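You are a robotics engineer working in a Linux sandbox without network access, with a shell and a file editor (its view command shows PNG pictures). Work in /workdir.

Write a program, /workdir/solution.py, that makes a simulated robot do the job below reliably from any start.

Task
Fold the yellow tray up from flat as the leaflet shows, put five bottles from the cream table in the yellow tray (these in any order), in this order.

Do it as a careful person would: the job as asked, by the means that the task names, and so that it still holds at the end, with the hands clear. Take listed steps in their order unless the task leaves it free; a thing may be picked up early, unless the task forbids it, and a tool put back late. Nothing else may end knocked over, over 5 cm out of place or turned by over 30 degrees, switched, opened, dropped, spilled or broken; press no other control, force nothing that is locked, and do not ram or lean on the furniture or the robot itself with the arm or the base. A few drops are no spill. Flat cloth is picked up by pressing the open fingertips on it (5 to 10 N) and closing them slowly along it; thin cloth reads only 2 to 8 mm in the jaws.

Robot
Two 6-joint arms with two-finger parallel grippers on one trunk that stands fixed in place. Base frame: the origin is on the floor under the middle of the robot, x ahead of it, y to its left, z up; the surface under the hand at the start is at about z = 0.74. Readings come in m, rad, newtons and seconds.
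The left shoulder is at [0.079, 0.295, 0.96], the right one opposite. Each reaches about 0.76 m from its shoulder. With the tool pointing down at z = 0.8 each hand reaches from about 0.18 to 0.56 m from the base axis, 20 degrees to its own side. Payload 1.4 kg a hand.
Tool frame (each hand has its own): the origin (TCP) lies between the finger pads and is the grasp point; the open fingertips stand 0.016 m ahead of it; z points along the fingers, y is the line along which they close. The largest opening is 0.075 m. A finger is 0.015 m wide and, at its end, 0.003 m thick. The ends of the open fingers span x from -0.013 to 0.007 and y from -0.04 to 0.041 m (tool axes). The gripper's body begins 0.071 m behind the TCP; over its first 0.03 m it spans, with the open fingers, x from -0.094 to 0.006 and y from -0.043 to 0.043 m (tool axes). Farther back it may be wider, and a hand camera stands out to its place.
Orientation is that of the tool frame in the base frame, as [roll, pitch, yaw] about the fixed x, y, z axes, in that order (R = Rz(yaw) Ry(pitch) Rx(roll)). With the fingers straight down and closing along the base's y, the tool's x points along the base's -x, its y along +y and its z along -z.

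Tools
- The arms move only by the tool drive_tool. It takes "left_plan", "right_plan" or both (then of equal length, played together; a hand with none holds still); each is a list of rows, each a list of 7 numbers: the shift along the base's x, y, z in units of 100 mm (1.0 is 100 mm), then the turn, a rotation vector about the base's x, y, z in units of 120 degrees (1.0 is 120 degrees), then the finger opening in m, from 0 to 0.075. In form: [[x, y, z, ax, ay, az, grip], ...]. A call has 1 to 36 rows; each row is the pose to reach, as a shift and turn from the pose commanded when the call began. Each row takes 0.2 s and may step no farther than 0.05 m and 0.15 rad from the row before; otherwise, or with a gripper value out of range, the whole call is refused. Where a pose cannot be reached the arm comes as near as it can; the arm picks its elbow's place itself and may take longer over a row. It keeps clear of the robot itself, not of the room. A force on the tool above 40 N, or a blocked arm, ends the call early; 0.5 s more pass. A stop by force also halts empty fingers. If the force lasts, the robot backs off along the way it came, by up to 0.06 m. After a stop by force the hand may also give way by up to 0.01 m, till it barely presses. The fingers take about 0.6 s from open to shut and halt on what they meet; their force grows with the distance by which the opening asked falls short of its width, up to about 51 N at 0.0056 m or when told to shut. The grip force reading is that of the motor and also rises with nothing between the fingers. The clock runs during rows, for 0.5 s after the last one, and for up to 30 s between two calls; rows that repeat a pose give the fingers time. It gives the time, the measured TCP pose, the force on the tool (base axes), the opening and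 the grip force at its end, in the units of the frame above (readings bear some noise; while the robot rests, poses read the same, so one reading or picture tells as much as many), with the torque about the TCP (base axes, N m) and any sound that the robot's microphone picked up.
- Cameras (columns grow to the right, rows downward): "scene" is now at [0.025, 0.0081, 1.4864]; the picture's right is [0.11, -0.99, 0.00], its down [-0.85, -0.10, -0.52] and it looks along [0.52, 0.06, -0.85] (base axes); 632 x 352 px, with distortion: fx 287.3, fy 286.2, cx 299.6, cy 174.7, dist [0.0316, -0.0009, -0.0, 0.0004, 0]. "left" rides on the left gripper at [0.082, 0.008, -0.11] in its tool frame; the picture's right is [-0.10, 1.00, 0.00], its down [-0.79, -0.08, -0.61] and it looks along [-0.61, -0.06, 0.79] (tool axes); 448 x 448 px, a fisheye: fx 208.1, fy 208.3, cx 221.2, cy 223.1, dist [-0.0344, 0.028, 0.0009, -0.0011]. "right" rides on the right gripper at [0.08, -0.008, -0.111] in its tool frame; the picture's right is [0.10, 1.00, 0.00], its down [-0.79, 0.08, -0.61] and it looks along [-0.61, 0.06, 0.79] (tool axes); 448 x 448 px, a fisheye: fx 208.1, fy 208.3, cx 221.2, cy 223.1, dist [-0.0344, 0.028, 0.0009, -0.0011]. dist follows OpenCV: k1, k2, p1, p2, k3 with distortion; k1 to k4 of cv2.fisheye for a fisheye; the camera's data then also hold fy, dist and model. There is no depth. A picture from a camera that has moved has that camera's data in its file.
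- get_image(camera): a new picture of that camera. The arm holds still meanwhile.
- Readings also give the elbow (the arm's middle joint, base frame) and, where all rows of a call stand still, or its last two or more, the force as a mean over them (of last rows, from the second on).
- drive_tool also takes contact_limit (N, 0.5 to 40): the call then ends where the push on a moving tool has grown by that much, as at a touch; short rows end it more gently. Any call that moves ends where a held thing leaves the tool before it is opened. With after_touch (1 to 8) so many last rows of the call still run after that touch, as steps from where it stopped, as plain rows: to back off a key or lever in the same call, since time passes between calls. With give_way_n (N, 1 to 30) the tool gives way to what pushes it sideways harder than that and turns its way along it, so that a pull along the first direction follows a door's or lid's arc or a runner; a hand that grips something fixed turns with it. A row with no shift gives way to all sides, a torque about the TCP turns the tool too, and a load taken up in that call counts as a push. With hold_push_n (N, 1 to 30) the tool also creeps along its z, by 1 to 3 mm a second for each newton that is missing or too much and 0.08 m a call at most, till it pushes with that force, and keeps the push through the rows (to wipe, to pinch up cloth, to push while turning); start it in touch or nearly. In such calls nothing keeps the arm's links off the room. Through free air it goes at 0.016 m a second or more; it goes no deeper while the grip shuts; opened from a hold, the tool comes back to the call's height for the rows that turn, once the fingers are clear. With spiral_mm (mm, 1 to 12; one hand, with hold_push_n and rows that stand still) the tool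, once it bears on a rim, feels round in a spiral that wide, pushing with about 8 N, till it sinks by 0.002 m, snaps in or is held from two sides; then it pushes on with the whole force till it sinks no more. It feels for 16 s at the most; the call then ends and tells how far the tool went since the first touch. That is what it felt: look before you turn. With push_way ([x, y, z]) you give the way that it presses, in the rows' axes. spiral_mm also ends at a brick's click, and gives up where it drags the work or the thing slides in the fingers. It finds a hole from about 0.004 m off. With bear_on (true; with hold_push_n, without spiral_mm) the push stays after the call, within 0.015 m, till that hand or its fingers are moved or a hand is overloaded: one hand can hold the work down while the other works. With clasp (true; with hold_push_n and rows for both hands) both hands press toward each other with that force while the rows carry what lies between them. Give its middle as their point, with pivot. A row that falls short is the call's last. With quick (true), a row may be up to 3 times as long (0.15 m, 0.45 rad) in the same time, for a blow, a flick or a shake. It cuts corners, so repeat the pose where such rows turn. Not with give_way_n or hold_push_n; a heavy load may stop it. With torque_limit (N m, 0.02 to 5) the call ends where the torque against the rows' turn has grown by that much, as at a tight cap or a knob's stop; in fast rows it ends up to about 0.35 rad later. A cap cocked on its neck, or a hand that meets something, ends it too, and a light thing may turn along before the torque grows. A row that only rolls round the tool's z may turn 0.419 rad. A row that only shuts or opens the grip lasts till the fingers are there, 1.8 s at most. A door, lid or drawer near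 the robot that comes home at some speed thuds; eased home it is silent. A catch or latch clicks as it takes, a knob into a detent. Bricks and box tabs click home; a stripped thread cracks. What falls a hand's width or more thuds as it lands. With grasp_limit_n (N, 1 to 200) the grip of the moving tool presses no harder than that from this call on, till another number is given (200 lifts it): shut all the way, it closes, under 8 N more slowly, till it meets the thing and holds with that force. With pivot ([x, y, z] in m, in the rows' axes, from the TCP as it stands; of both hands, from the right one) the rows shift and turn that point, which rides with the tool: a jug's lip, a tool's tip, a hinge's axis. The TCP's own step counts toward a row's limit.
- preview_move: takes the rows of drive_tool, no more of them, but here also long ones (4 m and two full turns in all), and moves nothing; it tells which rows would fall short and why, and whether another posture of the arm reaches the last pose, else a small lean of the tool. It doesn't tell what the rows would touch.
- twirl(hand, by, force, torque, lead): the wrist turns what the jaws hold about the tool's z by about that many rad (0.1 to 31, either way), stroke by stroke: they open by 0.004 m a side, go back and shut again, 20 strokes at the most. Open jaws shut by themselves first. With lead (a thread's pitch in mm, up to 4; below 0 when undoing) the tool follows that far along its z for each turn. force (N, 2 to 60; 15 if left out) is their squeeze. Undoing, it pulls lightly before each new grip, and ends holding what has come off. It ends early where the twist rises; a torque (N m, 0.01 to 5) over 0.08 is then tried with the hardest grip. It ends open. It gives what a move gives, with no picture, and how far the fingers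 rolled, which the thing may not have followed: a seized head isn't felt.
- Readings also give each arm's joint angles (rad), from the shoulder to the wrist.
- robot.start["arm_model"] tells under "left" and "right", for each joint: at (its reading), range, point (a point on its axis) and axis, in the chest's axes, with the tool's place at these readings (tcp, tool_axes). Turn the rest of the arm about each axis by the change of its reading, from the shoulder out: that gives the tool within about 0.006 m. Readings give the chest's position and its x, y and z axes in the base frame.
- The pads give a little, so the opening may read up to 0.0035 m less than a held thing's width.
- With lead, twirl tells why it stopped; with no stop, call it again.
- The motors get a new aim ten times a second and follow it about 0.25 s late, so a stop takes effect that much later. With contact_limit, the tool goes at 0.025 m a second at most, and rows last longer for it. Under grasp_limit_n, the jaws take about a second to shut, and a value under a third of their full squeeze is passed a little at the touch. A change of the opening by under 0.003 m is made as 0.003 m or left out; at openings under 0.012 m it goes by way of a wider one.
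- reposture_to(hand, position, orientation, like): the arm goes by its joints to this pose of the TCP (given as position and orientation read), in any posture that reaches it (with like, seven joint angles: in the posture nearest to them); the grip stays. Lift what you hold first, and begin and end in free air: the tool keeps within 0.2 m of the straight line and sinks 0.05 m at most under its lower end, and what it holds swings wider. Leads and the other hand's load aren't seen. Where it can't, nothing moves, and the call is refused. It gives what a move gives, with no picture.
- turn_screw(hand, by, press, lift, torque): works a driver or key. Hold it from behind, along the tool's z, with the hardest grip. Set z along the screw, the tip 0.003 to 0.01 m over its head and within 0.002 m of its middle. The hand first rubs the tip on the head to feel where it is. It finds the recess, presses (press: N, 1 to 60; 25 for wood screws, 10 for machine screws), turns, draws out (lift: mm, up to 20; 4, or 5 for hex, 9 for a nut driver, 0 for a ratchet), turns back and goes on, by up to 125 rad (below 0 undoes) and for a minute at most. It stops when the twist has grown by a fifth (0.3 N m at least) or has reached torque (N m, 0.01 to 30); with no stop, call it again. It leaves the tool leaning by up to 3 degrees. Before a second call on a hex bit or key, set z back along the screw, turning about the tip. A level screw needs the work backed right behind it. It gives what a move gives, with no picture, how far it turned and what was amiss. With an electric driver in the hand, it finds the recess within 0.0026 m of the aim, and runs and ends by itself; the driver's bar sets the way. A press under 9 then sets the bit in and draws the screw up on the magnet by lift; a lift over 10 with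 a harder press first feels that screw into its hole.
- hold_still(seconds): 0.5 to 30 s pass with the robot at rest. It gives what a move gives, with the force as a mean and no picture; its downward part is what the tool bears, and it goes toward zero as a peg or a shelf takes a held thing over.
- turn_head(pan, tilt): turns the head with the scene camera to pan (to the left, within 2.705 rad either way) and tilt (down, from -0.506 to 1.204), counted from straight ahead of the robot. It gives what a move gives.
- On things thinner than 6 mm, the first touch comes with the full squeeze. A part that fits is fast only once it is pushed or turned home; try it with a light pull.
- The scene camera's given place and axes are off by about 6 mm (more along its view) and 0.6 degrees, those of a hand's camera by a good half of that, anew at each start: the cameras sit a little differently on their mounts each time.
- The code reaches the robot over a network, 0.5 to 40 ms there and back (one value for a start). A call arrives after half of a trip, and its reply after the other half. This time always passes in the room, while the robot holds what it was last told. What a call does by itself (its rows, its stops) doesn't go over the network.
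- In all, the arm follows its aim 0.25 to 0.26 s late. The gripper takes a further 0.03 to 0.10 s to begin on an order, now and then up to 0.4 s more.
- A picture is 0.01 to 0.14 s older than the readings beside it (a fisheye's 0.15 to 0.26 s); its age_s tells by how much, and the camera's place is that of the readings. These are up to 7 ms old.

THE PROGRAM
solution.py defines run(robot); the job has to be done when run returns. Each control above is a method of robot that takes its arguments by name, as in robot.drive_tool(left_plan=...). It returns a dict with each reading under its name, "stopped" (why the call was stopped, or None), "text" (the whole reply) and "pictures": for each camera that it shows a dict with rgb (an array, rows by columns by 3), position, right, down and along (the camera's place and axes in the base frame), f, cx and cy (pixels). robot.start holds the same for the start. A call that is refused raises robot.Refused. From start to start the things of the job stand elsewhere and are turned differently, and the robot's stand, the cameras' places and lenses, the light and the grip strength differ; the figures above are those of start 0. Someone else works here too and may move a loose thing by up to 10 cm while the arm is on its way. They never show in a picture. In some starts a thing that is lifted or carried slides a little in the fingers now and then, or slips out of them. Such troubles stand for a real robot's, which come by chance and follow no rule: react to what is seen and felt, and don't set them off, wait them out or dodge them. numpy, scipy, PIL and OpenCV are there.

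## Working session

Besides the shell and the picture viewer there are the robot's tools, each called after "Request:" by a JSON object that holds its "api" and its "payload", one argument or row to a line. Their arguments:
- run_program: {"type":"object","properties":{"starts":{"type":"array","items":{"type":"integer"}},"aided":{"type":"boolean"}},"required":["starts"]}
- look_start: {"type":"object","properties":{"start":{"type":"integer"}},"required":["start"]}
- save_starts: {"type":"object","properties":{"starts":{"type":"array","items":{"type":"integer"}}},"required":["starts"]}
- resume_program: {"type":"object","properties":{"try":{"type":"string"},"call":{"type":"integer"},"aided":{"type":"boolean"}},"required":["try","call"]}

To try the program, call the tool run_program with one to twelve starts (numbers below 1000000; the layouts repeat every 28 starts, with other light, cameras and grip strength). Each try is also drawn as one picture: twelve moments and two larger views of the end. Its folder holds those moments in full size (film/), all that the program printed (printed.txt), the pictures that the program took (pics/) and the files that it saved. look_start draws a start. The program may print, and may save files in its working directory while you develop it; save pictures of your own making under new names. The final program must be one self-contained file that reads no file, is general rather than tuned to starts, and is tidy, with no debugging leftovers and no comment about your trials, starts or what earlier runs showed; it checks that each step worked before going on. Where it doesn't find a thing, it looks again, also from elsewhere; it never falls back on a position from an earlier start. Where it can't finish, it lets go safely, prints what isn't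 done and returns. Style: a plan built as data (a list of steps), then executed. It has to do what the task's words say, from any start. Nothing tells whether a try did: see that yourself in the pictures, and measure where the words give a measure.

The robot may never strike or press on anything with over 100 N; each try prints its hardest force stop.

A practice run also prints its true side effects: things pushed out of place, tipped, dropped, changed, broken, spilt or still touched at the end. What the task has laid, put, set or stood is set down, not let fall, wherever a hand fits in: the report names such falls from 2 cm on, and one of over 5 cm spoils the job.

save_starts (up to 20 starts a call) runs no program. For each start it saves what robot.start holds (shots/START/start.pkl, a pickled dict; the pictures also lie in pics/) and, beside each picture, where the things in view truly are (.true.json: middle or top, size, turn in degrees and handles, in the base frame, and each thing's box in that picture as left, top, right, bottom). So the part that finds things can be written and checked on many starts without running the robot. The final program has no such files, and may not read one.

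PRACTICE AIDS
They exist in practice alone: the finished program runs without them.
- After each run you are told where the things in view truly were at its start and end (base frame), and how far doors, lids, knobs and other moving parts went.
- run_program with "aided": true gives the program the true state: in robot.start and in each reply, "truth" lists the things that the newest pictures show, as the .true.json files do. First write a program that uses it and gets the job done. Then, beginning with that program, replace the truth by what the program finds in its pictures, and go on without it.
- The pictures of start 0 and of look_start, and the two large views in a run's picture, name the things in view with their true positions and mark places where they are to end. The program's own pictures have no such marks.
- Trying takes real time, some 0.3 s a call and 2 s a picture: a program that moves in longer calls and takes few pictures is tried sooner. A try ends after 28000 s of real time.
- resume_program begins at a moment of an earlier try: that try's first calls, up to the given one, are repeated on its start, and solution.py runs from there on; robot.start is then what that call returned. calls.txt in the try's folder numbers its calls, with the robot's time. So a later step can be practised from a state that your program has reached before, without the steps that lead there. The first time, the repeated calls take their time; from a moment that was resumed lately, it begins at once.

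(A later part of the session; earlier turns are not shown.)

```bash
cd /workdir; cat src/k_plan.py; cat src/h_moves.py; cat dev/h.py; cat dev/z3.py; cat mk3.sh res.sh
```

```text
# ---------------------------------------------------------------- the plan

WALLS, ENDS = {1: 'far', -1: 'near'}, {1: 'left', -1: 'right'}
PLAN = [
    ('survey the table', Job.survey, ()),
    ('crease the near wall', Job.crease_near_wall, ()),
    ('crease the far wall', Job.crease_far_wall, ()),
    ('stand the far wall up', Job.stand_far_wall, ()),
    *((f'turn in the {WALLS[s]} {ENDS[e]} ear', Job.turn_ear_in, (s, e)) for e in (1, -1) for s in (1, -1)),
    *((f'lift the {ENDS[e]} flap', Job.lift_flap, (e,)) for e in (-1, 1)),
    ('roll the left end in and latch it', Job.close_end, (1,)),
    ('press the left end level', Job.level_end, (1,)),
    ('roll the right end in and latch it', Job.close_end, (-1,)),
    ('press the right end level', Job.level_end, (-1,)),
    *((f'put bottle {count} in the tray', Job.load, (count,)) for count in range(1, BOTTLES + 1)),
    ('take the hands clear and check the result', Job.check, ()),
]
TRIES = 4           # of each step


def run(robot):
    """Go through the plan. After a mishap, take stock and go through it again; steps that are done are passed over."""
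    job, mishaps, failures = Job(robot), [0] * len(PLAN), (Trouble, ValueError, robot.Refused)
    while max(mishaps) < TRIES:
        index = 0
        try:
            if any(mishaps):
                job.recover()
            for index, (_, step, arguments) in enumerate(PLAN):
                step(job, *arguments)
            return
        except failures as trouble:
            print(f'{PLAN[index][0]}: {trouble}')
            mishaps[index] += 1
    if job.tray:
        with contextlib.suppress(*failures):
            job.let_go()
    print('Not done:', '; '.join(name for name, *_ in PLAN[index:]))


# ---------------------------------------------------------------- the hands' moves, in the tray frame
# Each script takes the creases' present angles and some settings, and gives its waypoints by phase.

def posed(tilt, lean, roll=0):
    """Tool axes: fingers down, tilted away from the robot, then leaning to the left."""
    return about(X, lean) @ aimed(0, tilt, roll)


def fingertip(R, toward, grip, corner=False):
    """The end of the pad of the finger that lies toward a direction, or that end's lower corner."""
    x = (.0073 if R[2, 0] < 0 else -.006) if corner else 0
    return A([x, math.copysign(grip / 2, R[:, 1] @ toward), TIP[2]])


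def hinged(way, s, angle, **changes):
    """A waypoint given on a flat long wall, carried along as that wall is folded."""
    Q, hinge = about(-s * Y, angle), A([s * HALF_WIDTH, 0, CARD / 2])
    return way.but(p=hinge + Q @ (way.p - hinge), R=Q @ way.R, shape={**way.shape, ('wall', s): angle}, **changes)


def let_off(way, grip, back=.06, **changes):
    """Stop pressing, open, and draw back along the fingers."""
    way = way.but(force=NO_FORCE, rows=2)
    return [way, way.but(grip=grip, rows=3), way.but(-way.R[:, 2] * back, grip=grip, **changes)]


def springback(angle):
    """Where a crease comes to rest after it was bent to an angle."""
    return .59 * (angle - 10)


def pin(shape, v, u, tilt, lean):
    """Hold the blank down with the closed fingertips."""
    R = posed(tilt, lean)
    spot = Way([v, u, CARD], R, 0, tool=fingertip(R, -UP, .0028, corner=True))
    return dict(near=[spot.but(UP * .05)], press=[spot.but(UP * .012), spot.but(rows=3), spot.but(force=-15 * UP, rows=3)])


def flick(shape, s, e, tilt, push=3):
    """Press a fingertip against the end of a flat ear and take it up by friction, so that it stays off the table."""
    out, R, ear = e * Y, posed(tilt, -8 * e), ('ear', s, e)
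    root = A([s * .087, e * EAR_ROOT, 0])
    edge = Way(root + out * EAR, R, OPEN, -out * push, fingertip(R, out, OPEN, corner=True))
    arc = [edge.but(p=root + swing(out, angle) * EAR, force=-swing(out, angle) * push, shape={ear: angle})
           for angle in (.4, .8, 1.2, 1.6, 2.2, 3, 5, 9, 15, 22, 30, 38, 46)]
    beside, top = edge.but(out * .006, force=NO_FORCE), arc[-1].but(force=NO_FORCE, shape={ear: 20})
    return dict(near=[beside.but(UP * .05)], land=[beside],
                lift=[edge.but(force=edge.force - UP, rows=4), edge.but(rows=3), *arc,
                      top.but((UP + out) * .005, rows=2), top.but(UP * .01 + out * .035)])


def stroke(shape, s, e, tilt, top):
    """Scoop up a raised ear, pinch it, and swing its wall up by it."""
    ear, out, steep, grip = ('ear', s, e), e * Y, 68, .05
    wall, first, root = shape['wall', s], min(shape[ear], steep), A([s * .092, e * EAR_ROOT, CARD / 2])
    height = hinged(Way(root + swing(out, first) * EAR, DOWN, 0), s, wall).p[2]
    begin = A([first, np.clip(height - .01, .004, .012), min(tilt, 10 + .33 * tilt)])

    def scoop(f):
        angle, depth, tilted = begin * (1 - f) + A([steep, .03, tilt]) * f
        R = posed(tilted - s * wall, e * (steep - 90))
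        return Way(root + swing(out, angle) * EAR - swing(out, steep) * depth + swing(out, steep - 90) * CARD / 2,
                   R, grip, tool=fingertip(R, out, grip), shape={ear: angle})

    under, held = scoop(0), Way(root + swing(out, steep) * (EAR - .03), scoop(1).R, 0, shape={ear: steep})
    rest = hinged(held, s, max(springback(top), wall))
    return dict(near=[hinged(under.but(out * .014 + UP * .02), s, wall)],
                scoop=[hinged(way, s, wall) for way in [under.but(out * .008), *map(scoop, np.linspace(0, 1, 5))]],
                pinch=[hinged(held, s, wall, rows=5), hinged(held, s, wall, rows=3)],
                swing=[hinged(held, s, angle, force=-3 * UP) for angle in np.linspace(wall, top, 6)[1:]],
                leave=[hinged(held, s, (top + springback(top)) / 2), rest,
                       *let_off(rest, .04, shape={**rest.shape, ear: springback(steep)})])


def clamp(shape, s, u, lean, roll, height=0., down=8):
    """Set one fingertip at the foot of a creased wall and close the other on it, which stands it upright."""
    R = posed(0, lean, roll)

    def inner(v, z, grip, force=0, **changes):
        return Way([s * v, u, CARD + z], R, grip, -UP * force, fingertip(R, -s * X, grip, corner=True), **changes)

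    upright = {('wall', s): 90}
    return dict(near=[inner(.048, .075, OPEN)],
                straddle=[inner(.048, height + .008, OPEN), inner(.064, height + .003, .068, rows=2), inner(.064, height, .068, down, rows=3)],
                pinch=[inner(.066, height, 0, down, rows=14, shape=upright), inner(.066, height, 0, down, rows=3, shape=upright)])


def overfold(shape, s, e, lean, top, depth=.014):
    """Clamp a wall and its raised ear together and bend them far inward, so that the wall then stands by itself."""
    phases = clamp(shape, s, e * .112, lean, 90 * e, .01, 3)
    flat = {('ear', s, e): 0}
    held = Way([s * (HALF_WIDTH + depth), e * .112, CARD / 2], about(s * Y, 90) @ posed(0, lean, 90 * e), 0, -4 * UP, shape=flat)
    return dict(phases, swing=[hinged(held, s, angle) for angle in np.linspace(90, top, 6)],
                leave=[*(hinged(held, s, angle) for angle in np.linspace(top, 86, 4)[1:]), *let_off(hinged(held, s, 86), .03)])


def fold_ear(shape, s, e, lean, roll):
    """Sweep an ear round with the back of one finger and pinch it against its wall; the other finger then nudges the wall upright."""
    R, inward, ear, z, radius = posed(0, -e * lean, roll), -s * X, ('ear', s, e), .03, .044
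    root = A([s * (HALF_WIDTH + .035 / math.tan(math.radians(shape['wall', s]))), e * EAR_ROOT, z])
    outline = A([(x, np.sign(R[:, 1] @ inward) * y, -back) for back in (0, .017)
                 for x in (.0073, -.006 - .93 * back) for y in (0, .0014 + .25 * back)]) @ R.T

    def behind(angle, gap=0, after=None):
        grip, ahead = np.interp(angle, [0, 60], [.03, OPEN]), swing(e * Y, angle + 90, inward)
        return Way(root + swing(e * Y, angle, inward) * radius - ahead * ((outline @ ahead).max() + CARD / 2 + gap),
                   R, grip, tool=fingertip(R, inward, grip), shape={ear: angle if after is None else after})

    first = min(shape[ear], 100)
    start = behind(first, .012)
    pinch = Way([s * (HALF_WIDTH - .0025), e * (EAR_ROOT - radius + .004), z], R, .012, rows=5, shape={ear: 170})
    nudge = Way(pinch.p - inward * .004, R, OPEN, inward * 1.5, fingertip(R, -inward, OPEN), 2, {ear: 91})
    clear = nudge.but(-inward * .014, force=NO_FORCE, rows=4)
    return dict(near=[start.but(UP * .055)],
                sweep=[start, *map(behind, np.linspace(first, 140, 12))], pinch=[pinch, pinch.but(rows=3)],
                leave=[nudge.but(rows=6), nudge, clear, clear.but(UP * .06)])


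def raise_flap(shape, e, tilt):
    """Slip a finger under an end flap while the other hand lifts the tray, and bend the flap up."""
    out, R, steep, outer = e * Y, posed(tilt, -30 * e), 60, ('outer', e)
    root = A([-.03, e * HALF_LENGTH, CARD / 2])

    def under(angle, depth, inward=0., lift=0.):
        return Way(root + swing(out, angle) * FLAP + swing(out, angle - 90) * CARD / 2 - swing(out, max(steep, angle)) * depth,
                   R, OPEN, swing(out, angle + 90) * lift - out * inward, fingertip(R, out, OPEN, corner=True), 2, {outer: angle})

    low = under(11.5, .014)
    return dict(near=[low.but(out * .025 + UP * .05, shape={})], wait=[low.but(out * .025, shape={})],
                slip=[low.but(rows=3), under(11.5, .014, 2.5).but(rows=4), under(15, .014, 2.5, 1), under(22, .014, 2.5, 1)],
                bend=[under(25, .015, 2, 2), under(35, .018, 1, 2), under(45, .02, .5, 2),
                      *(under(angle, .022, 0, 2) for angle in (55, 65, 75, 85, 90))],
                leave=[under(75, .022, 0, 1.3), under(60, .022, 0, .6), under(45, .022),
                       under(42, .01).but(out * .015), under(50, -.02).but(out * .02, shape={outer: 42})])


def on_flap(e, angle):
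    """Where a fingertip lies on a flap that is wrapped this far over the ears, and the end's shape by then.

    It keeps near the ridge at first, so that the ridge's outer crease bends before its inner one."""
    top, lever = min(.8 * angle, 98), np.interp(angle, [0, 30, 100, 135], [.035, .024, .024, .035])
    return A([0, e * EAR_ROOT, .051]) + swing(UP, angle, -e * Y) * lever + swing(e * Y, angle) * .0052, (90, top, angle - top)


def roll_end(shape, e, tilt):
    """Push a raised flap upright with the back of one finger and wrap it over the ears, the other finger outside."""
    out, (first, top, inner) = e * Y, (shape[name, e] for name in ('outer', 'top', 'inner'))

    def finger(p, lean, grip, bends):
        R = posed(tilt, -e * lean)
        return Way(p, R, grip, tool=fingertip(R, -out, grip), rows=2, shape=end_shape(e, *bends))

    def upright(angle):
        lean, heading = np.interp(angle, [45, 90], [30, 15]), angle + top + inner
        edge = A([0, e * HALF_LENGTH, CARD / 2]) + swing(out, angle) * OUTER + swing(out, angle + top) * TOP + swing(out, heading) * INNER
        return finger(edge + swing(out, heading - 90) * CARD - swing(out, max(104 - lean, heading)) * .016,
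                      lean, np.interp(angle, [45, 90], [.01, .055]), (angle, top, inner))

    def over(angle):
        p, bends = on_flap(e, angle)
        grip = min(.06, .1145 + np.interp(angle, [120, 135, 152], [.018, .012, 0]) - p @ out)
        return finger(p, np.interp(angle, [0, 90], [15, 0]), grip, bends)

    start = upright(first)
    return dict(near=[start.but(out * .02 + UP * .03)], behind=[start.but(out * .012)],
                push=[*map(upright, np.linspace(first, 90, 5)), *map(over, np.linspace(top + inner + 10, 152, 14))])


def roll_again(shape, e, tilt):
    """Stand a sprung end's outer wall up with one fingertip and press its inner wall down with the other."""
    out, (first, top, inner) = e * Y, (shape[name, e] for name in ('outer', 'top', 'inner'))

    def tips(outside, inside, bends):
        gap = outside - inside
        R = posed(tilt, e * math.degrees(math.atan2(gap[2], gap @ out)))
        return Way(outside, R, length(gap), tool=fingertip(R, out, length(gap)), rows=2, shape=end_shape(e, *bends))

    def upright(angle):
        p = A([0, e * (HALF_LENGTH + CARD / 2), 0]) + swing(out, angle) * OUTER - swing(out, max(angle, 65)) * .014
        p[2] = max(p[2], .006)
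        return tips(p, p + swing(-out, 25) * .07, (angle, top, inner))

    def over(angle):
        p, bends = on_flap(e, angle)
        return tips(A([0, e * .1145, min(.034, p[2])]), p, bends)

    behind = upright(first).but(out * .012)
    return dict(near=[behind.but(swing(out, 65) * .06)], behind=[behind],
                push=[*map(upright, np.linspace(first, 90, 6)), *map(over, np.linspace(85, 152, 9))])


def latch(shape, e, tilt, width=.009):
    """Squeeze a rolled end together low down, then ease the grip and drag its inner wall down, tabs into slots."""
    low = Way([0, e * .1095, .013], posed(tilt, 0), 0, rows=3, shape=end_shape(e, 90, 78, 101))
    wide, eased, dragging = low.but(-e * Y * .011, grip=.034), width + .0045, low.but(force=e * Y * 7 - UP * 13)
    return dict(near=[wide.but(UP * .064, grip=.06)], straddle=[wide, wide.but(rows=1)], squeeze=[low.but(rows=1), low.but(rows=5)],
                drag=[dragging, dragging.but(grip=eased, rows=1), dragging.but(grip=eased), low.but(grip=eased)],
                leave=let_off(low.but(grip=eased), .03))


def press_ridge(shape, e, tilt, roll):
    """Press a latched end's ridge level with the closed fingertips set across it."""
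    ridge = Way([0, e * .107, .052], posed(tilt, 0, roll), 0, rows=3)
    pressing = ridge.but(force=-22 * UP)
    return dict(near=[ridge.but(UP * .03)], above=[ridge.but(UP * .005)],
                press=[ridge, pressing.but(rows=5), pressing, ridge], leave=[ridge.but(UP * .04)])


def take(shape, bottle, hold):
    """Set the open jaws round a bottle. The hold is their azimuth (from its axis, if it lies), tilt, lean round it and opening."""
    azimuth, tilt, lean, grip = hold
    spot, R = bottle.foot + bottle.axis * np.interp(tilt, [57, 63], [.046, .056]), aimed(azimuth, tilt)
    if not bottle.standing:
        R = about(bottle.axis, lean) @ about(UP, bearing(bottle.axis)) @ R
        spot = spot + about(bottle.axis, lean) @ UP * (.003 + 2.5e-4 * abs(lean))
    grasp = Way(spot, R, grip, tool=A([-.004, 0, 0]))
    return dict(near=[grasp.but(p=[*spot[:2], .115])], down=[grasp.but(UP * .03), grasp])


def carry(shape, bottle, hold, goal, heading):
    """Take a bottle and set it down. The goal is how it is then to stand or lie, and the lift needed to get it there."""
    phases, (target, rise), shut = take(shape, bottle, hold), goal, .03
    grasp = phases['down'][-1].but(grip=shut)
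    if target.standing:
        righted = np.eye(3) if bottle.standing else about(np.cross(bottle.axis, UP), 90)
        Q = about(UP, heading + 90 - bearing(righted @ grasp.R[:, 1])) @ righted
    else:
        Q = about(UP, bearing(target.axis) - bearing(bottle.axis))
    down = grasp.but(p=target.foot + Q @ (grasp.p - bottle.foot), R=Q @ grasp.R)
    up, over = (way.but(p=[*way.p[:2], .046 + rise], force=WEIGHT * UP) for way in (grasp, down))
    between = [up.but(p=up.p + (over.p - up.p) * f, R=turn(rotvec(Q) * f) @ up.R) for f in (.25, .5, .75)]

    def release(way):
        return [way.but(rows=2), way.but(grip=.052, rows=3), way.but(UP * .035, grip=.052), way.but(UP * .08, grip=.052)]

    return dict(phases, shut=[grasp.but(rows=7)], carry=[up, *between, over],
                lower=[down.but(UP * .012, force=over.force), down.but(rows=3), down.but(force=-2 * UP, rows=2)],
                leave=release(down), back=[up, grasp.but(UP * .012), *release(grasp)])


# ---------------------------------------------------------------- choosing among ways to do a move

ENOUGH = .008           # more room than this is no gain


def worth(margin):
    """Room that is lacking counts for more than room to spare."""
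    return margin + 3 * np.minimum(margin + .001, 0)


def about_at(ideal, values, price):
    """Values for a setting, each with a cost in metres of room that it would be worth giving up to avoid it."""
    return {value: abs(value - ideal) * price for value in values}


class Choice:
    """A script for one hand with all combinations of its settings; those given as dicts list values and their costs."""

    def __init__(self, side, script, shape, avoid=(), **settings):
        self.side, self.script = side, script
        tables = [values.items() if isinstance(values, dict) else [(values, 0)] for values in settings.values()]
        combinations = list(itertools.product(*tables))
        self.settings = [dict(zip(settings, (value for value, _ in row))) for row in combinations]
        self.costs = A([sum(cost for _, cost in row) for row in combinations])
        ways = [sum(script(shape, **setting).values(), []) for setting in self.settings]
        self.p, self.R, self.grip = (A([[getattr(way, name) for way in row] for row in ways]) for name in ('tcp', 'R', 'grip'))
        hand, groups = hand_spheres(self.p, self.R, self.grip), {}
        gaps = (hand[..., 2] - BULK[:HAND])[..., BACK[:HAND] > .02].min(-1)
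        for i, k in np.ndindex(gaps.shape):
            groups.setdefault(tuple(ways[i][k].shape.items()), []).append((i, k))
        first = 0 if avoid else FINGERS
        counted = (np.arange(first, HAND) >= FINGERS)[:, None] | A([name in avoid for name in NAMES])
        for bends, members in groups.items():
            members = tuple(zip(*members))
            distances = Tray(np.zeros(3), 0, {**shape, **dict(bends)}).distances(hand[members][:, first:])
            gaps[members] = np.minimum(gaps[members], (distances - BULK[first:HAND, None])[:, counted].min(-1))
        self.own = gaps.min(1)


class Work:
    """A chosen way to do a move: its margin to everything fixed, its cost, and the spheres that the arm sweeps."""

    def __init__(self, choice, index, margin, spheres):
        self.side, self.script, self.setting, self.cost = choice.side, choice.script, choice.settings[index], choice.costs[index]
        self.margin, self.merit, self.spheres = margin, worth(margin) - self.cost, spheres

    def phases(self, tray, **changes):
        return self.script(tray.angles, **{**self.setting, **changes})


HAND_AT = {1: 'left', -1: 'right'}
UPRIGHT = {('wall', -1): 89, ('wall', 1): 81}
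RIGHTING = [(0, -34), (180, 45)]        # holds on a lying bottle that leave the hand clear of the table once it stands


def ways_to_pin(shape, s, e):
    return Choice(HAND_AT[-e], pin, shape, [name for name in HINGES if name[0] in ('wall', 'ear')],
                  v=about_at(s * .04, s * A([0, .02, .04]), .02), u=about_at(-e * .05, -e * A([0, .05, .095, .14]), .005),
                  tilt=about_at(10, (0, 10, 25, 40), 4e-5), lean=about_at(e * 10, e * A([0, 10, 25]), 2e-5))


def ways_to_flick(shape, s, e):
    return Choice(HAND_AT[e], flick, shape, s=s, e=e, tilt=about_at(8, (-12, -5, 0, 8, 15, 22, 30), 1e-4))


def ways_to_stroke(shape, s, e):
    wall = shape['wall', s]
    tops = {top: 1e-4 * (90 - top) + 8e-4 * max(min(35 + 1.7 * wall, 80) - top, 0) for top in range(25, 91, 5) if springback(top) > wall + 4}
    return Choice(HAND_AT[e], stroke, shape, s=s, e=e, top=tops,
                  tilt=about_at(10, range(-30, 16, 5) if s > 0 else range(-15, 61, 5), 1e-5))


def ways_to_crease(shape, s, e):
    """The moves that it is likely to take to crease a wall."""
    return [ways_to_flick(shape, s, e),
            *(ways_to_stroke({**shape, ('wall', s): wall, ('ear', s, e): ear}, s, e) for wall, ear in ((0, 16), (24, 36)))]


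def ways_to_clamp(shape, e):
    """The hand at end e holds the near wall."""
    return Choice(HAND_AT[e], clamp, shape, [('ear', -1, e)], s=-1, u=about_at(e * .068, e * A([.068, .052]), .05),
                  lean={0: .009, -e * 15: .002, -e * 20: 0, -e * 30: .001, -e * 40: .002}, roll={-90 * e: 0, 90 * e: .002})


def ways_to_overfold(shape, e):
    """The near ear gives way if the hand brushes it, and the wall holds the hand back by the last few degrees."""
    choice = Choice(HAND_AT[e], overfold, {**shape, ('ear', -1, e): 0}, s=1, e=e,
                    lean=about_at(0, range(-30, 21, 10), 1e-4), top=about_at(144, (140, 142, 144), 1.5e-3))
    choice.own += .005
    return choice


def ways_to_fold_ear(shape, s, e):
    return Choice(HAND_AT[e], fold_ear, shape, s=s, e=e, lean=about_at(15, (5, 15, 25), 1e-4), roll={90 * s * e: 0, -90 * s * e: .001})


def ways_at_flap(script, shape, e):
    return Choice(HAND_AT[e], script, shape, e=e, tilt=about_at(10, (0, 10, 20, 30), 1e-4))


def ways_to_press(shape, e):
    return Choice(HAND_AT[e], press_ridge, shape, e=e, tilt=about_at(0, (0, 10, 20, 30), 5e-5),
                  roll={90: 0, -90: 0, 60: .002, -60: .002, 30: .006, -30: .006})


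def ways_to_take(side, shape, bottle, shoulder):
    """A choice for each tilt of the hand."""
    if bottle.standing:
        ahead = bearing(bottle.foot - shoulder)
        tables = [{(azimuth, tilt, 0): cost + 4e-5 * abs(tilt - 10) for azimuth, cost in about_at(ahead, ahead + np.arange(-90, 91, 12), 1e-5).items()}
                  for tilt in (0, 15, 30, 42, 50, 57, 63)]
    else:
        tables = [{(azimuth, tilt, lean): 2e-4 * abs(lean) for lean in (0, -22, 22)}
                  for azimuth, tilt in (*RIGHTING, (0, -15), (0, 5), (0, 25), (0, 45), (180, -34), (180, -15), (180, 5), (180, 25))]
    return [Choice(side, take, shape, HINGES, bottle=bottle, hold={
        (*hold, grip): cost + price for hold, cost in table.items() for grip, price in ((.068, 0), (.054, .004), (.047, .008))}) for table in tables]


def work_ahead(shape, stage):
    """The moves of a stage ('wall', or an end), each with the shape that the tray will have by then."""
    if stage == 'wall':
        shape = {**shape, ('wall', -1): 89}
        return [ways_to_overfold({**shape, ('wall', 1): 42}, 1), *ways_to_crease(shape, 1, 1)]
    shape = {**shape, **UPRIGHT}
    eared = {**shape, ('ear', 1, stage): 90, ('ear', -1, stage): 90}
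    choices = [ways_to_fold_ear(shape, s, stage) for s in (1, -1) if shape['ear', s, stage] <= TURNED_IN]
    if shape['outer', stage] + shape['top', stage] <= LIFTED:
        choices.append(ways_at_flap(raise_flap, eared, stage))
    else:
        choices.append(ways_to_press({**eared, **end_shape(stage, 90, 90, 90)}, stage))
    return choices + [ways_at_flap(roll_end, {**eared, **end_shape(stage, 42, 0, 0)}, stage)]

# ===== dev harness
import os, pickle, io, contextlib, traceback, time
np.set_printoptions(precision=4, suppress=True, linewidth=200)
def mm(x): return np.round(A(x)*1000,1)
class _P(pickle.Pickler):
    def reducer_override(s,o):
        if type(o).__name__=='function' and o.__module__==__name__: return (dict,([('__fn__',o.__name__)],))
        if not isinstance(o,type) and globals().get(type(o).__name__) is type(o) and type(o).__module__==__name__: return (dict,([('__cls__',type(o).__name__),*o.__dict__.items()],))
        return NotImplemented
def loadobj(f):
    memo={}
    def fix(o):
        if isinstance(o,dict):
            if id(o) in memo: return memo[id(o)]
            if '__fn__' in o: return globals()[o['__fn__']]
            d={k:fix(v) for k,v in o.items()}
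            if '__cls__' in d: C=globals()[d.pop('__cls__')]; x=C.__new__(C); x.__dict__.update(d); d=x
            memo[id(o)]=d; return d
        if isinstance(o,list): return [fix(v) for v in o]
        if isinstance(o,tuple): return tuple(fix(v) for v in o)
        return o
    raw=pickle.load(open(f,'rb')); return fix(raw)
def dumpobj(o,f):
    with open(f,'wb') as h: _P(h).dump(o)
TN={('wall',1):'front wall',('wall',-1):'back wall'}
for _e,_s in((1,'right'),(-1,'left')): TN.update({('ear',1,_e):_s+' front ear',('ear',-1,_e):_s+' back ear',('outer',_e):_s+' outer wall',('top',_e):_s+' wall top',('inner',_e):_s+' inner wall'})
DEV=dict(calls=0,truth={},bottles=[],pics=0,quiet=False)
class Spy:
    def __init__(s,r): s.r=r; s.start=r.start; s.take(r.start)
    def take(s,r):
        for t in r.get('truth',[]):
            if t['name']!='bottle': DEV['truth'][t['name'].replace('yellow tray','').strip()]=t
        if 'truth' in r: DEV['bottles']=[t for t in r['truth'] if t['name']=='bottle']
    def __getattr__(s,n):
        f=getattr(s.r,n)
        if not callable(f) or n=='Refused': return f
        def g(**k):
            r=f(**k); DEV['calls']+=1; s.take(r); DEV['time']=r.get('time',DEV.get('time'))
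            extra=[l for l in r['text'].split('\n') if not l.startswith(('left_','right_','chest','head','time','left joints','right joints','stops so far'))]
            if extra and n!='get_image': print('   note:',DEV['calls'],[e[:260] for e in extra])
            return r
        return g
def truth():
    m=-1 if '' in DEV['truth'] and DEV['truth']['']['yaw']%360>180 else 1
    return {k:DEV['truth'].get(TN[(k[0],*(m*x for x in k[1:]))],{}).get('now',0.) for k in TN}
def truetray():
    t=DEV['truth']['']; return Tray([*t['centre'][:2],.74],t['yaw']%180-90)
def tang(full=False):
    t=truth(); old=DEV.setdefault('shown',{}); ks=[k for k,v in t.items() if (abs(v)>.7 if full else abs(v-old.get(k,0))>1.5)]; old.update({k:t[k] for k in ks})
    return ' '.join(k[0][0]+''.join('+' if v>0 else '-' for v in k[1:])+'=%.0f'%t[k] for k in ks)
def save(name,job):
    r=job.rig.robot; job.rig.robot=None; dumpobj((job,dict(DEV)),f'ck_{name}.pkl'); job.rig.robot=r; print('CHECKPOINT',name,'call',DEV['calls'])
def load(robot,run,name):
    job,d=loadobj(f'/workdir/runs/{run}/ck_{name}.pkl'); DEV.update(d); job.rig.robot=robot; vars(job.rig).setdefault('berth',.005); vars(job).setdefault('handled',None); vars(job).setdefault('missed',[]); return job
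def slim(cam):
    c=Camera.__new__(Camera); c.__dict__={k:v for k,v in cam.__dict__.items() if k not in('light','yellow','card','hues','hidden')}; return c
def fat(c):
    arms=c.arms; c.read_colours(); c.arms=arms; c.hidden|=arms; return c
def keep(job,cams,name):
    dumpobj(dict(cams=[slim(c) for c in cams],tray=job.tray,room=job.room,truth=truth(),all=DEV['truth'],bottles=DEV['bottles'],arms=job.rig.arms,hinges=DEV.get('hinges')),f'x_{name}.pkl')
def resync(j,call):
    j.rig.note(j.rig.robot.start); DEV['calls']=call
    for a in j.arms.values(): a.order=a.read; a.goal=a.joints(); a.force=NO_FORCE; a.in_step=False; a.grip=a.width
def run(robot):
    j=Job(robot); DEV['loud']=True; DEV['keep']=True; steps(j)
#!/bin/bash
cd /workdir; cat src/*.py dev/h.py dev/spy.py "$@" dev/tail.py > solution.py; cat src/*.py dev/h.py > tmp/L.py; python3 -m py_compile solution.py
#!/bin/bash
# res.sh RUN CK [LAST] : build a resume program
cd /workdir; cat > dev/zr.py <<F
def run(robot):
    j=load(robot,'$1','$2'); DEV['loud']=${LOUD:-True}; DEV["tries"]=${TRIES:-2}; steps(j,$2+1,${3:-99})
F
./mk3.sh dev/zr.py; grep "CHECKPOINT $2 " runs/$1/out.txt
```

```bash
cd /workdir; cat src/i_job.py; cat src/d_rig.py; cat dev/spy.py dev/tail.py; cat dev/q62.py
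```

```text
# ---------------------------------------------------------------- looking and getting about

TABLE = .74
HOME = {side: Way([.29, y, 1.01], aimed(0, 25), OPEN) for side, y in zip(SIDES, (.26, -.26))}
ALOFT = {side: Way([.30, y, 1.16], aimed(0, 40), OPEN) for side, y in zip(SIDES, (.29, -.29))}


class Hands:
    """What is known of the tray and the room, and moves made with that knowledge."""

    def __init__(self, robot):
        self.rig = Rig(robot)
        self.arms = self.rig.arms
        self.rng = np.random.default_rng(1)
        self.tray, self.room, self.surveyed = None, None, False
        self.unsure = set()         # creases that were bent since they were last seen
        self.locked = set()         # creases that a latched end holds
        self.loaded = []            # the bottles in the tray, in its frame

    def bottles(self):
        return self.room.bottles + [bottle.placed(self.tray) for bottle in self.loaded]

    def free(self, side, spheres):
        """The least gap between an arm, in each of some postures, and everything else."""
        gaps = [self.room.gaps(spheres), spheres[..., 2] - TABLE - BULK - (0 if self.surveyed else HEIGHT),
                self.tray.distances(spheres).min(-1) - BULK]
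        gaps += [bottle.distance(spheres) - BULK for bottle in self.bottles()]
        return np.minimum(np.min(gaps, (0, -1)), apart(spheres, self.arms[OTHER[side]].spheres()) - .02)

    def travel(self, side, way):
        """Take a hand through free air to a waypoint in the base frame, round whatever is in the way."""
        arm = self.arms[side]
        chain = arm.chain
        end, room = chain.ik(way.tcp - arm.error, way.R)
        if room < -.05:
            raise Trouble(f'the {side} hand cannot reach that far')

        def raised(q, shift):
            p, R = chain.fk(q)[:2]
            return np.clip(chain.ik(p + shift, R)[0], chain.range[:, 0] + .06, chain.range[:, 1] - .06)

        def route(vias):
            knots = A([arm.goal, *vias, end])
            along = np.r_[0, np.cumsum(np.linalg.norm(np.diff(knots, axis=0) * [1.3, 1.3, 1.3, 1, 1, .7], axis=1) + 1e-6)]
            count = math.ceil(along[-1] / .1) + 2
            share = np.arange(1, count + 1) / count
            eased = (share - .1 * np.sin(2 * np.pi * share)) * along[-1]
            path = np.stack([np.interp(eased, along, joint) for joint in knots.T], 1)
            grips = arm.grip + (way.grip - arm.grip) * np.clip(2 * share - .5, 0, 1)
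            gaps = self.free(side, chain.spheres(np.r_[[arm.goal], path], np.r_[arm.grip, grips]))
            wanted = np.minimum(.02, np.minimum(gaps[0] + .03 * eased, gaps[-1] + .03 * (along[-1] - eased)))
            return (gaps[1:] - wanted).min() - .001 * along[-1], path, grips

        middle, home = (arm.goal + end) / 2, chain.ik(HOME[side].tcp, HOME[side].R)[0]
        plans = [[]] + [[raised(arm.goal, UP * a), raised(middle, UP * b), raised(end, UP * c)] for a, b, c in (
            (0, .05, 0), (.04, .08, .04), (.08, .12, .08), (.13, .16, .13))] + [[raised(arm.goal, UP * .06), home, raised(end, UP * .06)]]
        plans += [[raised(q, self.rng.normal(0, .04, 3) + UP * .07) for q in (arm.goal, middle, end)] for _ in range(40)]
        routes = []
        for vias in plans:
            routes.append(route(vias))
            if routes[-1][0] > -.005:
                break
        _, path, grips = max(routes, key=lambda r: r[0])
        if max(r[0] for r in routes) < -.02:
            raise Trouble(f'no free way for the {side} hand')
        self.rig.drive(side, path, grips, np.zeros((len(path), 6)), np.zeros((len(path), 3)))

    def rest(self, side, ahead=()):
        """Take an idle hand home, or aloft if the other arm is in the way, now or in some postures ahead."""
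        arm, others = self.arms[side], A([self.arms[OTHER[side]].spheres(), *ahead])
        way = max(HOME[side], ALOFT[side], key=lambda way: min(apart(arm.spheres_at(way), others).min(), .05))
        if np.linalg.norm(arm.aim().p - way.p) > .025 or arm.grip < OPEN:
            self.travel(side, way)

    def go_home(self):
        for side in SIDES * 2:
            self.rest(side)

    def go(self, side, ways, step=.012, **options):
        """Follow waypoints given in the tray frame."""
        bends = {hinge: angle for way in ways for hinge, angle in way.shape.items() if hinge not in self.locked}
        self.unsure.update(bends)
        self.rig.move(side, [way.but(-self.arms[side].error) for way in self.tray.place(ways)], step, **options)
        self.tray.angles.update(bends)

    def push(self, side, ways, limit):
        """Follow waypoints one by one against a load, each time adding the force that was felt at the last."""
        load = NO_FORCE
        for way in ways:
            self.go(side, [way.but(force=load)], .006)
            load = self.arms[side].felt(way.tool) @ self.tray.T
            if np.linalg.norm(load) > limit:
                raise Trouble(f'the {side} hand met too much resistance')

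    def where(self, side, tool=TIP):
        return self.tray.local(self.arms[side].point(tool) + self.arms[side].error)

    def picture(self, name):
        """A picture for seeing the tray in, with the bottles masked."""
        camera = self.rig.picture(name)
        for bottle in self.bottles():
            camera.hide(bottle.foot + np.outer([.015, .035, .058], bottle.axis), np.full(3, .023))
        return camera

    def fit(self, cameras, hinges=()):
        """Fit the tray and some of its creases to the pictures, and tell whether they show it about where it is thought to be."""
        tray, hinges = self.tray.folded({}), [hinge for hinge in HINGES if hinge in hinges]
        if hinges:
            track(tray, cameras, hinges)
            tray = tray.folded(self.tray.angles)
        for hinge in reversed(hinges):
            if hinge[0] == 'outer':
                guess(tray, cameras, hinge)
        for hinge in hinges:
            if hinge[0] in ('wall', 'ear'):
                guess(tray, cameras, hinge)
        loose = [hinge for hinge in hinges if hinge[0] == 'wall' or (hinge[0] in ('ear', 'outer') and tray.angles[hinge] <= TURNED_IN)]
        expected, agreed = track(tray, cameras, loose).sum(0)
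        share = 1 / 3 if self.loaded and len(cameras) == 1 else 1 / 2
        if agreed < max(20, expected * share) or length(tray.centre - self.tray.centre) > .026:
            return False
        self.tray = tray
        self.unsure -= set(hinges)
        return True

    def look(self, side, hinges=(), tool=TIP):
        """Learn from a hand's camera where the hand truly is beside the tray, and with the scene camera how some creases stand."""
        arm, camera = self.arms[side], self.picture(side)
        if not self.fit([camera, self.picture('scene')] if hinges else [camera], hinges):
            raise Trouble(f'the {side} camera does not show the tray as expected')
        place, axes = arm.mounted()
        arm.error = camera.p + camera.R @ axes.T @ (tool - place) - arm.point(tool)

    def land(self, side, way):
        """Bring a fingertip down onto the table by sight."""
        arm, height = self.arms[side], 1
        self.go(side, [way.but(UP * .008)], .02)
        for _ in range(6):
            self.look(side, tool=way.tool)
            miss, last, height = way.p - self.where(side, way.tool), height, arm.point(way.tool)[2]
            if miss[2] > -.0003 or (miss[2] > -.002 and last - height < .0007):
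                return
            astray = np.hypot(*miss[:2]) > .003 and miss[2] < -.004
            miss[2] = miss[2] + .004 if astray else max(miss[2] - .001, -.005)
            self.rig.move(side, [arm.aim(way.tool).but(self.tray.T @ miss, rows=2)], .004)

    def viewpoints(self, side, count):
        """Unlike postures from which a hand's camera sees much of the blank."""
        arm, rng, n = self.arms[side], self.rng, 1500
        tips = self.tray.centre + rng.uniform([-.25, -.25, .095], [.04, .25, .13], (n, 3))
        R = A([aimed(b + rng.uniform(-50, 50), rng.uniform(0, 35), rng.uniform(-90, 90)) for b in bearing(tips - arm.chain.points[0])])
        q, room = arm.chain.ik(tips - R @ TIP, R)
        q, R, tips = (column[room > .15] for column in (q, R, tips))
        place, axes = arm.mounted()
        corners = np.concatenate(self.tray.outlines())
        rays = unit((corners - (tips + R @ (place - TIP))[:, None]) @ R @ axes)
        seen = ((rays[..., 2] > .62) & (rays[..., 1] < .05)).sum(1) * (self.free(side, arm.chain.spheres(q, OPEN)) > .012)
        q, chosen = q[seen >= min(.6 * seen.max(), np.sort(seen)[-30:][0]) + 1e-9], [arm.goal]
        for _ in range(count):
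            chosen.append(q[np.argmax(np.linalg.norm((q[:, None] - chosen) * [2, 2, 2, 1, 1, .6], axis=2).min(1))])
        p, R = arm.chain.fk(sorted(chosen[1:], key=lambda q: q[5]))[:2]
        return [Way(tcp + axes @ TIP, axes, OPEN) for tcp, axes in zip(p, R)]

    def calibrate(self):
        blank, views = self.tray, {}
        for side, arm in self.arms.items():
            self.rig.picture(side)
            for way in self.viewpoints(side, 6):
                with contextlib.suppress(Trouble):
                    self.travel(side, way)
                camera, seen = self.rig.picture(side), self.tray.folded({})
                (expected, agreed), = track(seen, [camera], radii=(30, 22, 16, 12, 8, 6, 4, 3, 3, 3))
                if agreed > max(40, .7 * expected):
                    views.setdefault(arm, []).append((camera, seen))
                    self.tray = calibrate(views, blank)
            if len(views.get(arm, ())) < 4:
                raise Trouble(f'the {side} camera did not make out the blank')
            self.travel(side, HOME[side])
        for arm in views:
            arm.doubt = A([.003] * 3 + [.012] * 3)

    def margins(self, choice, tray, others=(), shortlist=200, firm=(), loose=None):
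        """The least room to the arm's limits, the room, the other arm's spheres and the bottles, for the settings that could be best."""
        chain = self.arms[choice.side].chain
        q, room = chain.ik(tray.at(choice.p), tray.T @ choice.R)
        bound, margins = np.minimum(np.minimum(room.min(1) / 10, choice.own), ENOUGH), np.full(len(room), -1.)
        hopes = worth(bound) - choice.costs
        order = np.argsort(-hopes)[:shortlist]
        for listed in np.array_split(order, math.ceil(len(order) / 20)):
            if (worth(margins) - choice.costs).max() >= hopes[listed[0]]:
                break
            spheres = chain.spheres(q[listed], choice.grip[listed])
            gaps = [self.room.gaps(spheres).min(-1), self.room.bottle_gaps(spheres, BULK, firm, loose)]
            margins[listed] = np.minimum(bound[listed], np.min(gaps + [apart(spheres, other) - self.rig.berth for other in others], (0, 2)))
        return margins

    def best(self, choice, tray, margins):
        index, chain = np.argmax(worth(margins) - choice.costs), self.arms[choice.side].chain
        q = chain.ik(tray.at(choice.p[index]), tray.T @ choice.R[index])[0]
        return Work(choice, index, margins[index], chain.spheres(q, choice.grip[index]))

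    def choose(self, choice, others=(), **options):
        return self.best(choice, self.tray, self.margins(choice, self.tray, others, **options))

    def leeway(self, tray, firm):
        """How far the tray keeps from the room and the bottles, and where its floor is pressed on from the table's edge."""
        floor, rim = tray.at([(v, e * u, 0) for v, u in ((-HALF_WIDTH, .075), (-.04, HALF_LENGTH)) for e in (1, -1)]), tray.rim()
        return min(self.room.gaps(rim, .004).min(), floor[:, 0].min() - self.room.near - .005, self.room.bottle_gaps(rim, .01, firm) - .002)

    def placing(self, tray, hold, choices, firm=()):
        """Where a hand with this hold should slide the tray for the work ahead: stations on the way, hold and works."""
        room, start, merit, best = self.room, self.leeway(tray, firm), -1, ([tray], None, [])
        places = [Tray([x, y, TABLE], yaw, tray.angles) for x in np.arange(max(room.near + .08, .34), .58, .02)
                  for y in np.arange(room.right + .2, min(room.left - .2, .3), .035) for yaw in range(-42, 43, 12)]
        efforts = [.01 * np.linalg.norm(place.centre - tray.centre) + 2e-5 * abs(place.yaw - tray.yaw) + .001 for place in places]
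        holding = self.margins(hold, tray, firm=firm)
        least = sum((choice.costs + np.maximum(ENOUGH - choice.own, 0)).min() for choice in choices)
        for cost, place in sorted([(0, tray), *zip(efforts, places)], key=lambda pair: pair[0]):
            if holding.max() - least - cost <= merit + .0015:
                break
            margin, works = min(holding.max(), self.leeway(place, firm) + .002), []
            for choice in choices:
                if worth(margin) - cost <= merit:
                    break
                works.append(self.best(choice, place, self.margins(choice, place, shortlist=6, firm=firm)))
                margin, cost = min(margin, works[-1].margin), cost + works[-1].cost
            if worth(margin) - cost > merit:
                stations = [Tray(tray.centre + (place.centre - tray.centre) * f, tray.yaw + (place.yaw - tray.yaw) * f, tray.angles)
                            for f in np.linspace(0, 1, 6)]
                margins = np.min([holding, *(self.margins(hold, station, firm=firm) for station in stations[1::2])], 0)
                grip = self.best(hold, tray, np.minimum(margins, margin))
                if grip.merit - cost > merit and min(self.leeway(station, firm) for station in stations) >= min(start, 0) - .002:
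                    merit, best = grip.merit - cost, (stations, grip, works)
        return best

# ---------------------------------------------------------------- moving the soft arms

OPEN = .075
TIP = A([0, 0, .016])
STIFFNESS = A([80., 80, 80, 10, 10, 10])                # N m / rad
FRICTION = A([.005, .015, .008, .012, .010, .007])      # rad by which a joint trails its command
STRAIN = .14                                            # rad; a joint that is held off by much more counts as blocked
NO_FORCE = np.zeros(3)


class Way:
    """A waypoint: where a point of the tool is to be, the force that it exerts there, and the creases' angles by then."""

    def __init__(self, p, R, grip, force=NO_FORCE, tool=TIP, rows=1, shape=None):
        self.p, self.R, self.grip, self.force = A(p, float), R, grip, A(force, float)
        self.tool, self.rows, self.shape = tool, rows, shape or {}

    @property
    def tcp(self):
        return self.p - self.R @ self.tool

    def but(self, shift=0, **changes):
        return Way(**{**vars(self), 'p': self.p + shift, **changes})


def trace(start, ways, step=.03, turn_step=.1):
    """TCP places, axes, openings, forces and tool points along straight lines through the waypoints."""
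    rows = []
    tcp, R, grip, force = start.tcp, start.R, start.grip, start.force
    for way in ways:
        first, spin = tcp + R @ way.tool, rotvec(way.R @ R.T)
        count = max(way.rows, math.ceil(max(np.linalg.norm(way.p - first) / step, np.linalg.norm(spin) / turn_step) - .05))
        for f in np.arange(1, count + 1) / count:
            axes = turn(spin * f) @ R
            rows.append((first + (way.p - first) * f - axes @ way.tool, axes, grip + (way.grip - grip) * f,
                         force + (way.force - force) * f, way.tool))
        tcp, R, grip, force, _ = rows[-1]
    return [A(column) for column in zip(*rows)]


class Arm:
    """One arm: its readings, its goal, and what the hand camera has taught about its errors."""

    def __init__(self, side, start):
        self.side, self.sign = side, 1 if side == 'left' else -1
        self.chain = Chain(start['arm_model'][side], A(start['chest position']), A(start['chest axes']))
        self.read = self.goal = self.order = self.chain.at
        self.grip = self.width = start[side + '_grip_width']
        self.force, self.heading = NO_FORCE, np.zeros(6)
        self.offset, self.play, self.friction = np.zeros(6), np.full(6, .005), FRICTION
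        self.mount, self.mount_shift, self.mount_turn = None, np.zeros(3), np.zeros(3)
        self.error, self.doubt = np.zeros(3), A([.02] * 3 + [.07] * 3)
        self.in_step = True

    def joints(self):
        return self.read + self.offset - self.play * self.heading

    def pose(self):
        return self.chain.fk(self.joints())[:2]

    def mounted(self, shift=None, twist=None):
        """The hand camera's true place and axes in the tool frame."""
        shift, twist = (self.mount_shift, self.mount_turn) if shift is None else (shift, twist)
        return TIP + turn(twist) @ (self.mount[0] + shift - TIP), turn(twist) @ self.mount[1]

    def point(self, tool=TIP):
        p, R = self.pose()
        return p + R @ tool

    def aim(self, tool=TIP):
        """The waypoint last driven to."""
        p, R = self.chain.fk(self.goal)[:2]
        return Way(p + R @ tool, R, self.grip, self.force, tool)

    def levers(self, q, tool):
        p, R, points, axes = self.chain.fk(q)
        return np.cross(axes, (p + (R @ tool[..., None])[..., 0])[..., None, :] - points)

    def felt(self, tool=TIP):
        """The force that the tool exerts, from how far the joints stand off their commands."""
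        weight = 1 / (STIFFNESS * FRICTION)
        torque = STIFFNESS * (self.order - self.read - self.friction * self.heading)
        return np.linalg.lstsq(self.levers(self.joints(), tool) * weight[:, None], torque * weight, rcond=None)[0]

    def spheres(self):
        return self.chain.spheres(self.joints(), self.grip)

    def spheres_at(self, way):
        return self.chain.spheres(self.chain.ik(way.tcp, way.R)[0], way.grip)


class Rig:
    """The robot's controls, with the joints' give, friction and offsets made up for."""

    def __init__(self, robot):
        self.robot = robot
        self.arms = {side: Arm(side, robot.start) for side in SIDES}
        self.reply, self.clicked, self.scene = robot.start, False, None
        self.berth = .005           # between the arms; more after the robot has found them too close

    def note(self, reply):
        if 'left_position' in reply:
            self.reply = reply
            for side, arm in self.arms.items():
                arm.read, arm.width = A(reply[side + '_joint angles'])[JOINTS], reply[side + '_grip_width']
        self.clicked |= 'click' in reply['text']
        self.berth += .01 * ('meet the other arm' in reply['text'])
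        return reply

    def move(self, side, ways, step=.03, turn_step=.1, **options):
        arm = self.arms[side]
        p, R, grips, forces, tools = trace(arm.aim(), ways, step, turn_step)
        q, room = arm.chain.ik(p, R)
        if room.min() < -.05:
            raise Trouble(f'the {side} hand cannot reach that far')
        self.drive(side, q, grips, (arm.levers(q, tools) @ forces[..., None])[..., 0], forces, **options)

    def drive(self, side, path, grips, torques, forces, carrying=False, pressing=False, **options):
        """Follow a path of joint angles. A press that is stopped by force has been hard enough, and is wound up."""
        arm, other = self.arms[side], self.arms[OTHER[side]]
        steps, lapses = list(zip(path, grips, torques, forces)), 0
        while steps:
            if not arm.in_step:
                self.get_in_step(side)
            rows, goal, heading, order = [], arm.goal, arm.heading, arm.order
            for index, (q, grip, torque, force) in enumerate(steps):
                heading = np.clip(heading + (q - goal) / .003, -1, 1)
                give = torque / STIFFNESS
                target = q - arm.offset + heading * (arm.friction + arm.play) + give / max(abs(give).max() / STRAIN, 1)
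                target = np.clip(target, arm.chain.range[:, 0] + .005, arm.chain.range[:, 1] - .005)
                (p0, p1), (R0, R1) = arm.chain.fk([order, target])[:2]
                count = math.ceil(max(np.linalg.norm(p1 - p0) / .045, np.linalg.norm(rotvec(R1 @ R0.T)) / .14, .1))
                if len(rows) + count > 36:
                    break
                rows += [(order + (target - order) * k / count, q, heading, grip, force, index) for k in range(1, count + 1)]
                goal, order = q, target
            p, R = arm.chain.fk([arm.order] + [row[0] for row in rows])[:2]
            plan = np.c_[(p[1:] - p[0]) * 10, rotvec(R[1:] @ R[0].T) / math.radians(120),
                         np.clip([row[3] for row in rows], 0, OPEN)]
            reply = self.note(self.robot.drive_tool(**{side + '_plan': plan.tolist()}, **options))
            stop = reply['stopped'] or ('out of reach' if 'out of reach' in reply['text'] else None)
            where = re.search(r'row (\d+)', stop or '')
            arm.order, arm.goal, arm.heading, arm.grip, arm.force, index = rows[min(int(where[1]), len(rows)) - 1 if where else -1]
            steps = steps[index + (not stop):]
            if reply['stopped']:
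                other.order, other.in_step = other.read, False
            if stop:
                arm.order, arm.goal, arm.force, arm.in_step = arm.read, arm.joints(), NO_FORCE, False
                lapses += 1
                if pressing and 'force' in stop and lapses == 1:
                    steps = steps[-1:]
                elif 'left the tool' not in stop or carrying or lapses > 3:
                    raise Trouble(f'the {side} arm was stopped: {stop}')
                if other.force.any():
                    self.move(other.side, [other.aim().but(rows=3)], carrying=True)

    def get_in_step(self, side):
        """After a stop of either arm the commanded pose is unknown; command it anew."""
        arm = self.arms[side]
        p, R = arm.chain.fk(arm.order)[:2]
        with contextlib.suppress(self.robot.Refused):
            self.note(self.robot.reposture_to(hand=side, position=p.tolist(), like=np.insert(arm.order, 2, 0).tolist(),
                                              orientation=Rotation.from_matrix(R).as_euler('xyz').tolist()))
            arm.in_step = True

    def wait(self, seconds):
        self.note(self.robot.hold_still(seconds=seconds))

    def turn_head(self, pan):
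        self.note(self.robot.turn_head(pan=pan, tilt=1.))
        self.scene = None

    def picture(self, name):
        camera = Camera(self.note(self.robot.get_image(camera=name))['pictures'][name])
        if name in SIDES:
            arm = self.arms[name]
            R = Rotation.from_euler('xyz', self.reply[name + '_orientation']).as_matrix()
            arm.mount = R.T @ (camera.p - self.reply[name + '_position']), R.T @ camera.R
            camera.read, camera.heading, camera.doubt = arm.read, arm.heading, arm.doubt
            (p, R), (place, axes) = arm.pose(), arm.mounted()
            camera.p, camera.R = p + R @ place, R @ axes
        elif self.scene:
            camera.p, camera.R, camera.doubt = *self.scene, A([.002] * 3 + [.003] * 3)
        for side, arm in self.arms.items():
            if side != name:
                camera.hide(arm.spheres(), RADII * 1.2)
        return camera


# ---- dev tracing
def est(j,keys=None): return ' '.join(k[0][0]+''.join('+' if v>0 else '-' for v in k[1:])+'=%.0f'%v for k,v in j.tray.angles.items() if (k in keys if keys else abs(v)>.7))
def wrapm(cls,name,after):
    f=getattr(cls,name)
    def g(s,*a,**k):
        r=f(s,*a,**k); after(s,r,*a,**k); return r
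    g.__name__=name; setattr(cls,name,g)
def sw(w): return '%s %s %s m%d'%(w.side,w.script.__name__,{k:(int(v) if abs(v)>=1 else round(float(v),3)) if np.isscalar(v) else (v[0].foot.round(3).tolist(),'S' if v[0].standing else 'L%d'%bearing(v[0].axis),v[1]) if k=='goal' else np.round(v,3).tolist() for k,v in w.setting.items() if k not in('s','e','bottle')},w.margin*1000)
_track=track
def track(*a,**k):
    r=_track(*a,**k); DEV['agree']=r.tolist(); return r
_fit=Hands.fit
def fit(j,cams,hinges=()):
    hinges=list(hinges); c0=j.tray.centre; y0=j.tray.yaw; DEV['pics']+=1
    DEV['hinges']=hinges
    if DEV.get('keep') or hinges: keep(j,cams,'%03d'%DEV['calls'])
    r=_fit(j,cams,hinges)
    if not r and not(DEV.get('keep') or hinges): keep(j,cams,'%03d'%DEV['calls'])
    ag=A(DEV['agree']).sum(0)
    if hinges or not r or DEV.get('loud') or ag[1]<.7*ag[0]: print('  fit',DEV['calls'],'OK' if r else 'FAIL',DEV['agree'],'moved',mm(j.tray.centre-c0)[:2],'%.1f'%(j.tray.yaw-y0),est(j,hinges) if hinges else '','|',(' '.join('%.0f'%truth()[k] for k in hinges) if hinges else tang()) if DEV['truth'] else '')
    return r
Hands.fit=fit
_app=Job.approach
def approach(j,w): print(' >',DEV['calls'],sw(w)); _app(j,w)
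Job.approach=approach
_mb=Job.move_bottle
def move_bottle(j,w,b):
    print(' >',DEV['calls'],sw(w),b.foot[:2].round(3),'' if b.standing else 'LYING'); _mb(j,w,b)
Job.move_bottle=move_bottle
def _go(j,r,side,ways,*a,**k):
    if DEV.get('loud'):
        w=ways[-1]; arm=j.arms[side]; print('   go',DEV['calls'],'lag',mm(j.where(side,w.tool)-w.p),'f',np.round(arm.felt(w.tool)@j.tray.T,1),'w',arm.width,tang())
wrapm(Hands,'go',_go)
wrapm(Hands,'land',lambda j,r,side,way:print('  landed',mm(j.where(side,way.tool)-way.p)))
wrapm(Hands,'placing',lambda j,r,*a:print('  place (%.2f %.2f %.0f) -> (%.2f %.2f %.0f) margin %.0f'%(*r[0][0].centre[:2],r[0][0].yaw,*r[0][-1].centre[:2],r[0][-1].yaw,r[1].margin*1000 if r[1] else -99)))
wrapm(Room,'find_bottles',lambda s,r,*a:print('  bottles',[b.foot[:2].round(2).tolist()+([] if b.standing else ['L']) for b in r]))
_real_run=run
wrapm(Job,'count_bottles',lambda j,r,*a:print('  loaded',[mm(b.foot[:2]).round().tolist() for b in j.loaded]) if j.loaded else 0)
def steps(j,first=0,last=99,tries=None):
    mish=[0]*len(PLAN); again=False; DEV.setdefault('ck',0)
    while max(mish)<(tries or DEV.get('tries',TRIES)):
        i=0
        try:
            if again: j.recover()
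            for i,(name,f,args) in enumerate(PLAN):
                if first<=i<=last:
                    c=DEV['calls']; buf=io.StringIO()
                    DEV['head']='## %d %s t=%s'%(i,name,DEV.get('time')); getattr(j,f.__name__)(*args)
                    if DEV['calls']>c: save(str(i)+('_%d'%DEV['calls'] if os.path.exists(f'ck_{i}.pkl') else ''),j)
            print('ALL DONE t',DEV.get('time'),'mishaps',sum(mish)); return
        except (Trouble,j.rig.robot.Refused) as t:
            print('!! TROUBLE',i,'call',DEV['calls'],t,'|',est(j) if j.tray else '','|',tang(1) if DEV['truth'] else ''); mish[i]+=1; again=True; first=0
    print('GAVE UP'); j.let_go()
_print=print
def print(*a,**k):
    h=DEV.pop('head',None)
    if h: _print(h)
    _print(*a,**k)
_run=run
def run(robot):
    f=io.StringIO(); t0=time.process_time()
    with contextlib.redirect_stdout(f):
        try: _run(Spy(robot))
        except Exception: print(traceback.format_exc()[-1100:])
        print('cpu %.0f s'%(time.process_time()-t0))
    open('out.txt','w').write(f.getvalue())
exec(open('/workdir/dev/u.py').read())
import sys,time,copy
def sim(j,foot,verbose=False):
    keep=list(j.loaded); j.room.bottles=[Bottle([*foot,TABLE])]; j.zone=j.zone[:0]; log=[]
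    for _ in range(6):
        plan=j.plan_loading(j.room.bottles)
        if not plan: log.append('FAIL'); break
        w,b=plan; t=w.setting['goal'][0].placed(j.tray)
        log.append(f"{w.side[0]}{w.setting['hold'][1]}m{mm(w.margin):.0f}"+('IN' if j.in_tray(t) else f"({t.foot[0]:.2f},{t.foot[1]:.2f})"))
        if j.in_tray(t): break
        j.room.bottles=[t]
    j.loaded=keep
    return ' '.join(log)
if __name__=='__main__':
    j,d=loadobj('/workdir/runs/100_start163/ck_17.pkl')
    for x in (.68,.694,.71,.725):
        for y in (-.05,.02,.1,.2):
            t=time.time(); print(x,y,sim(j,(x,y)),round(time.time()-t,1),flush=True)
```

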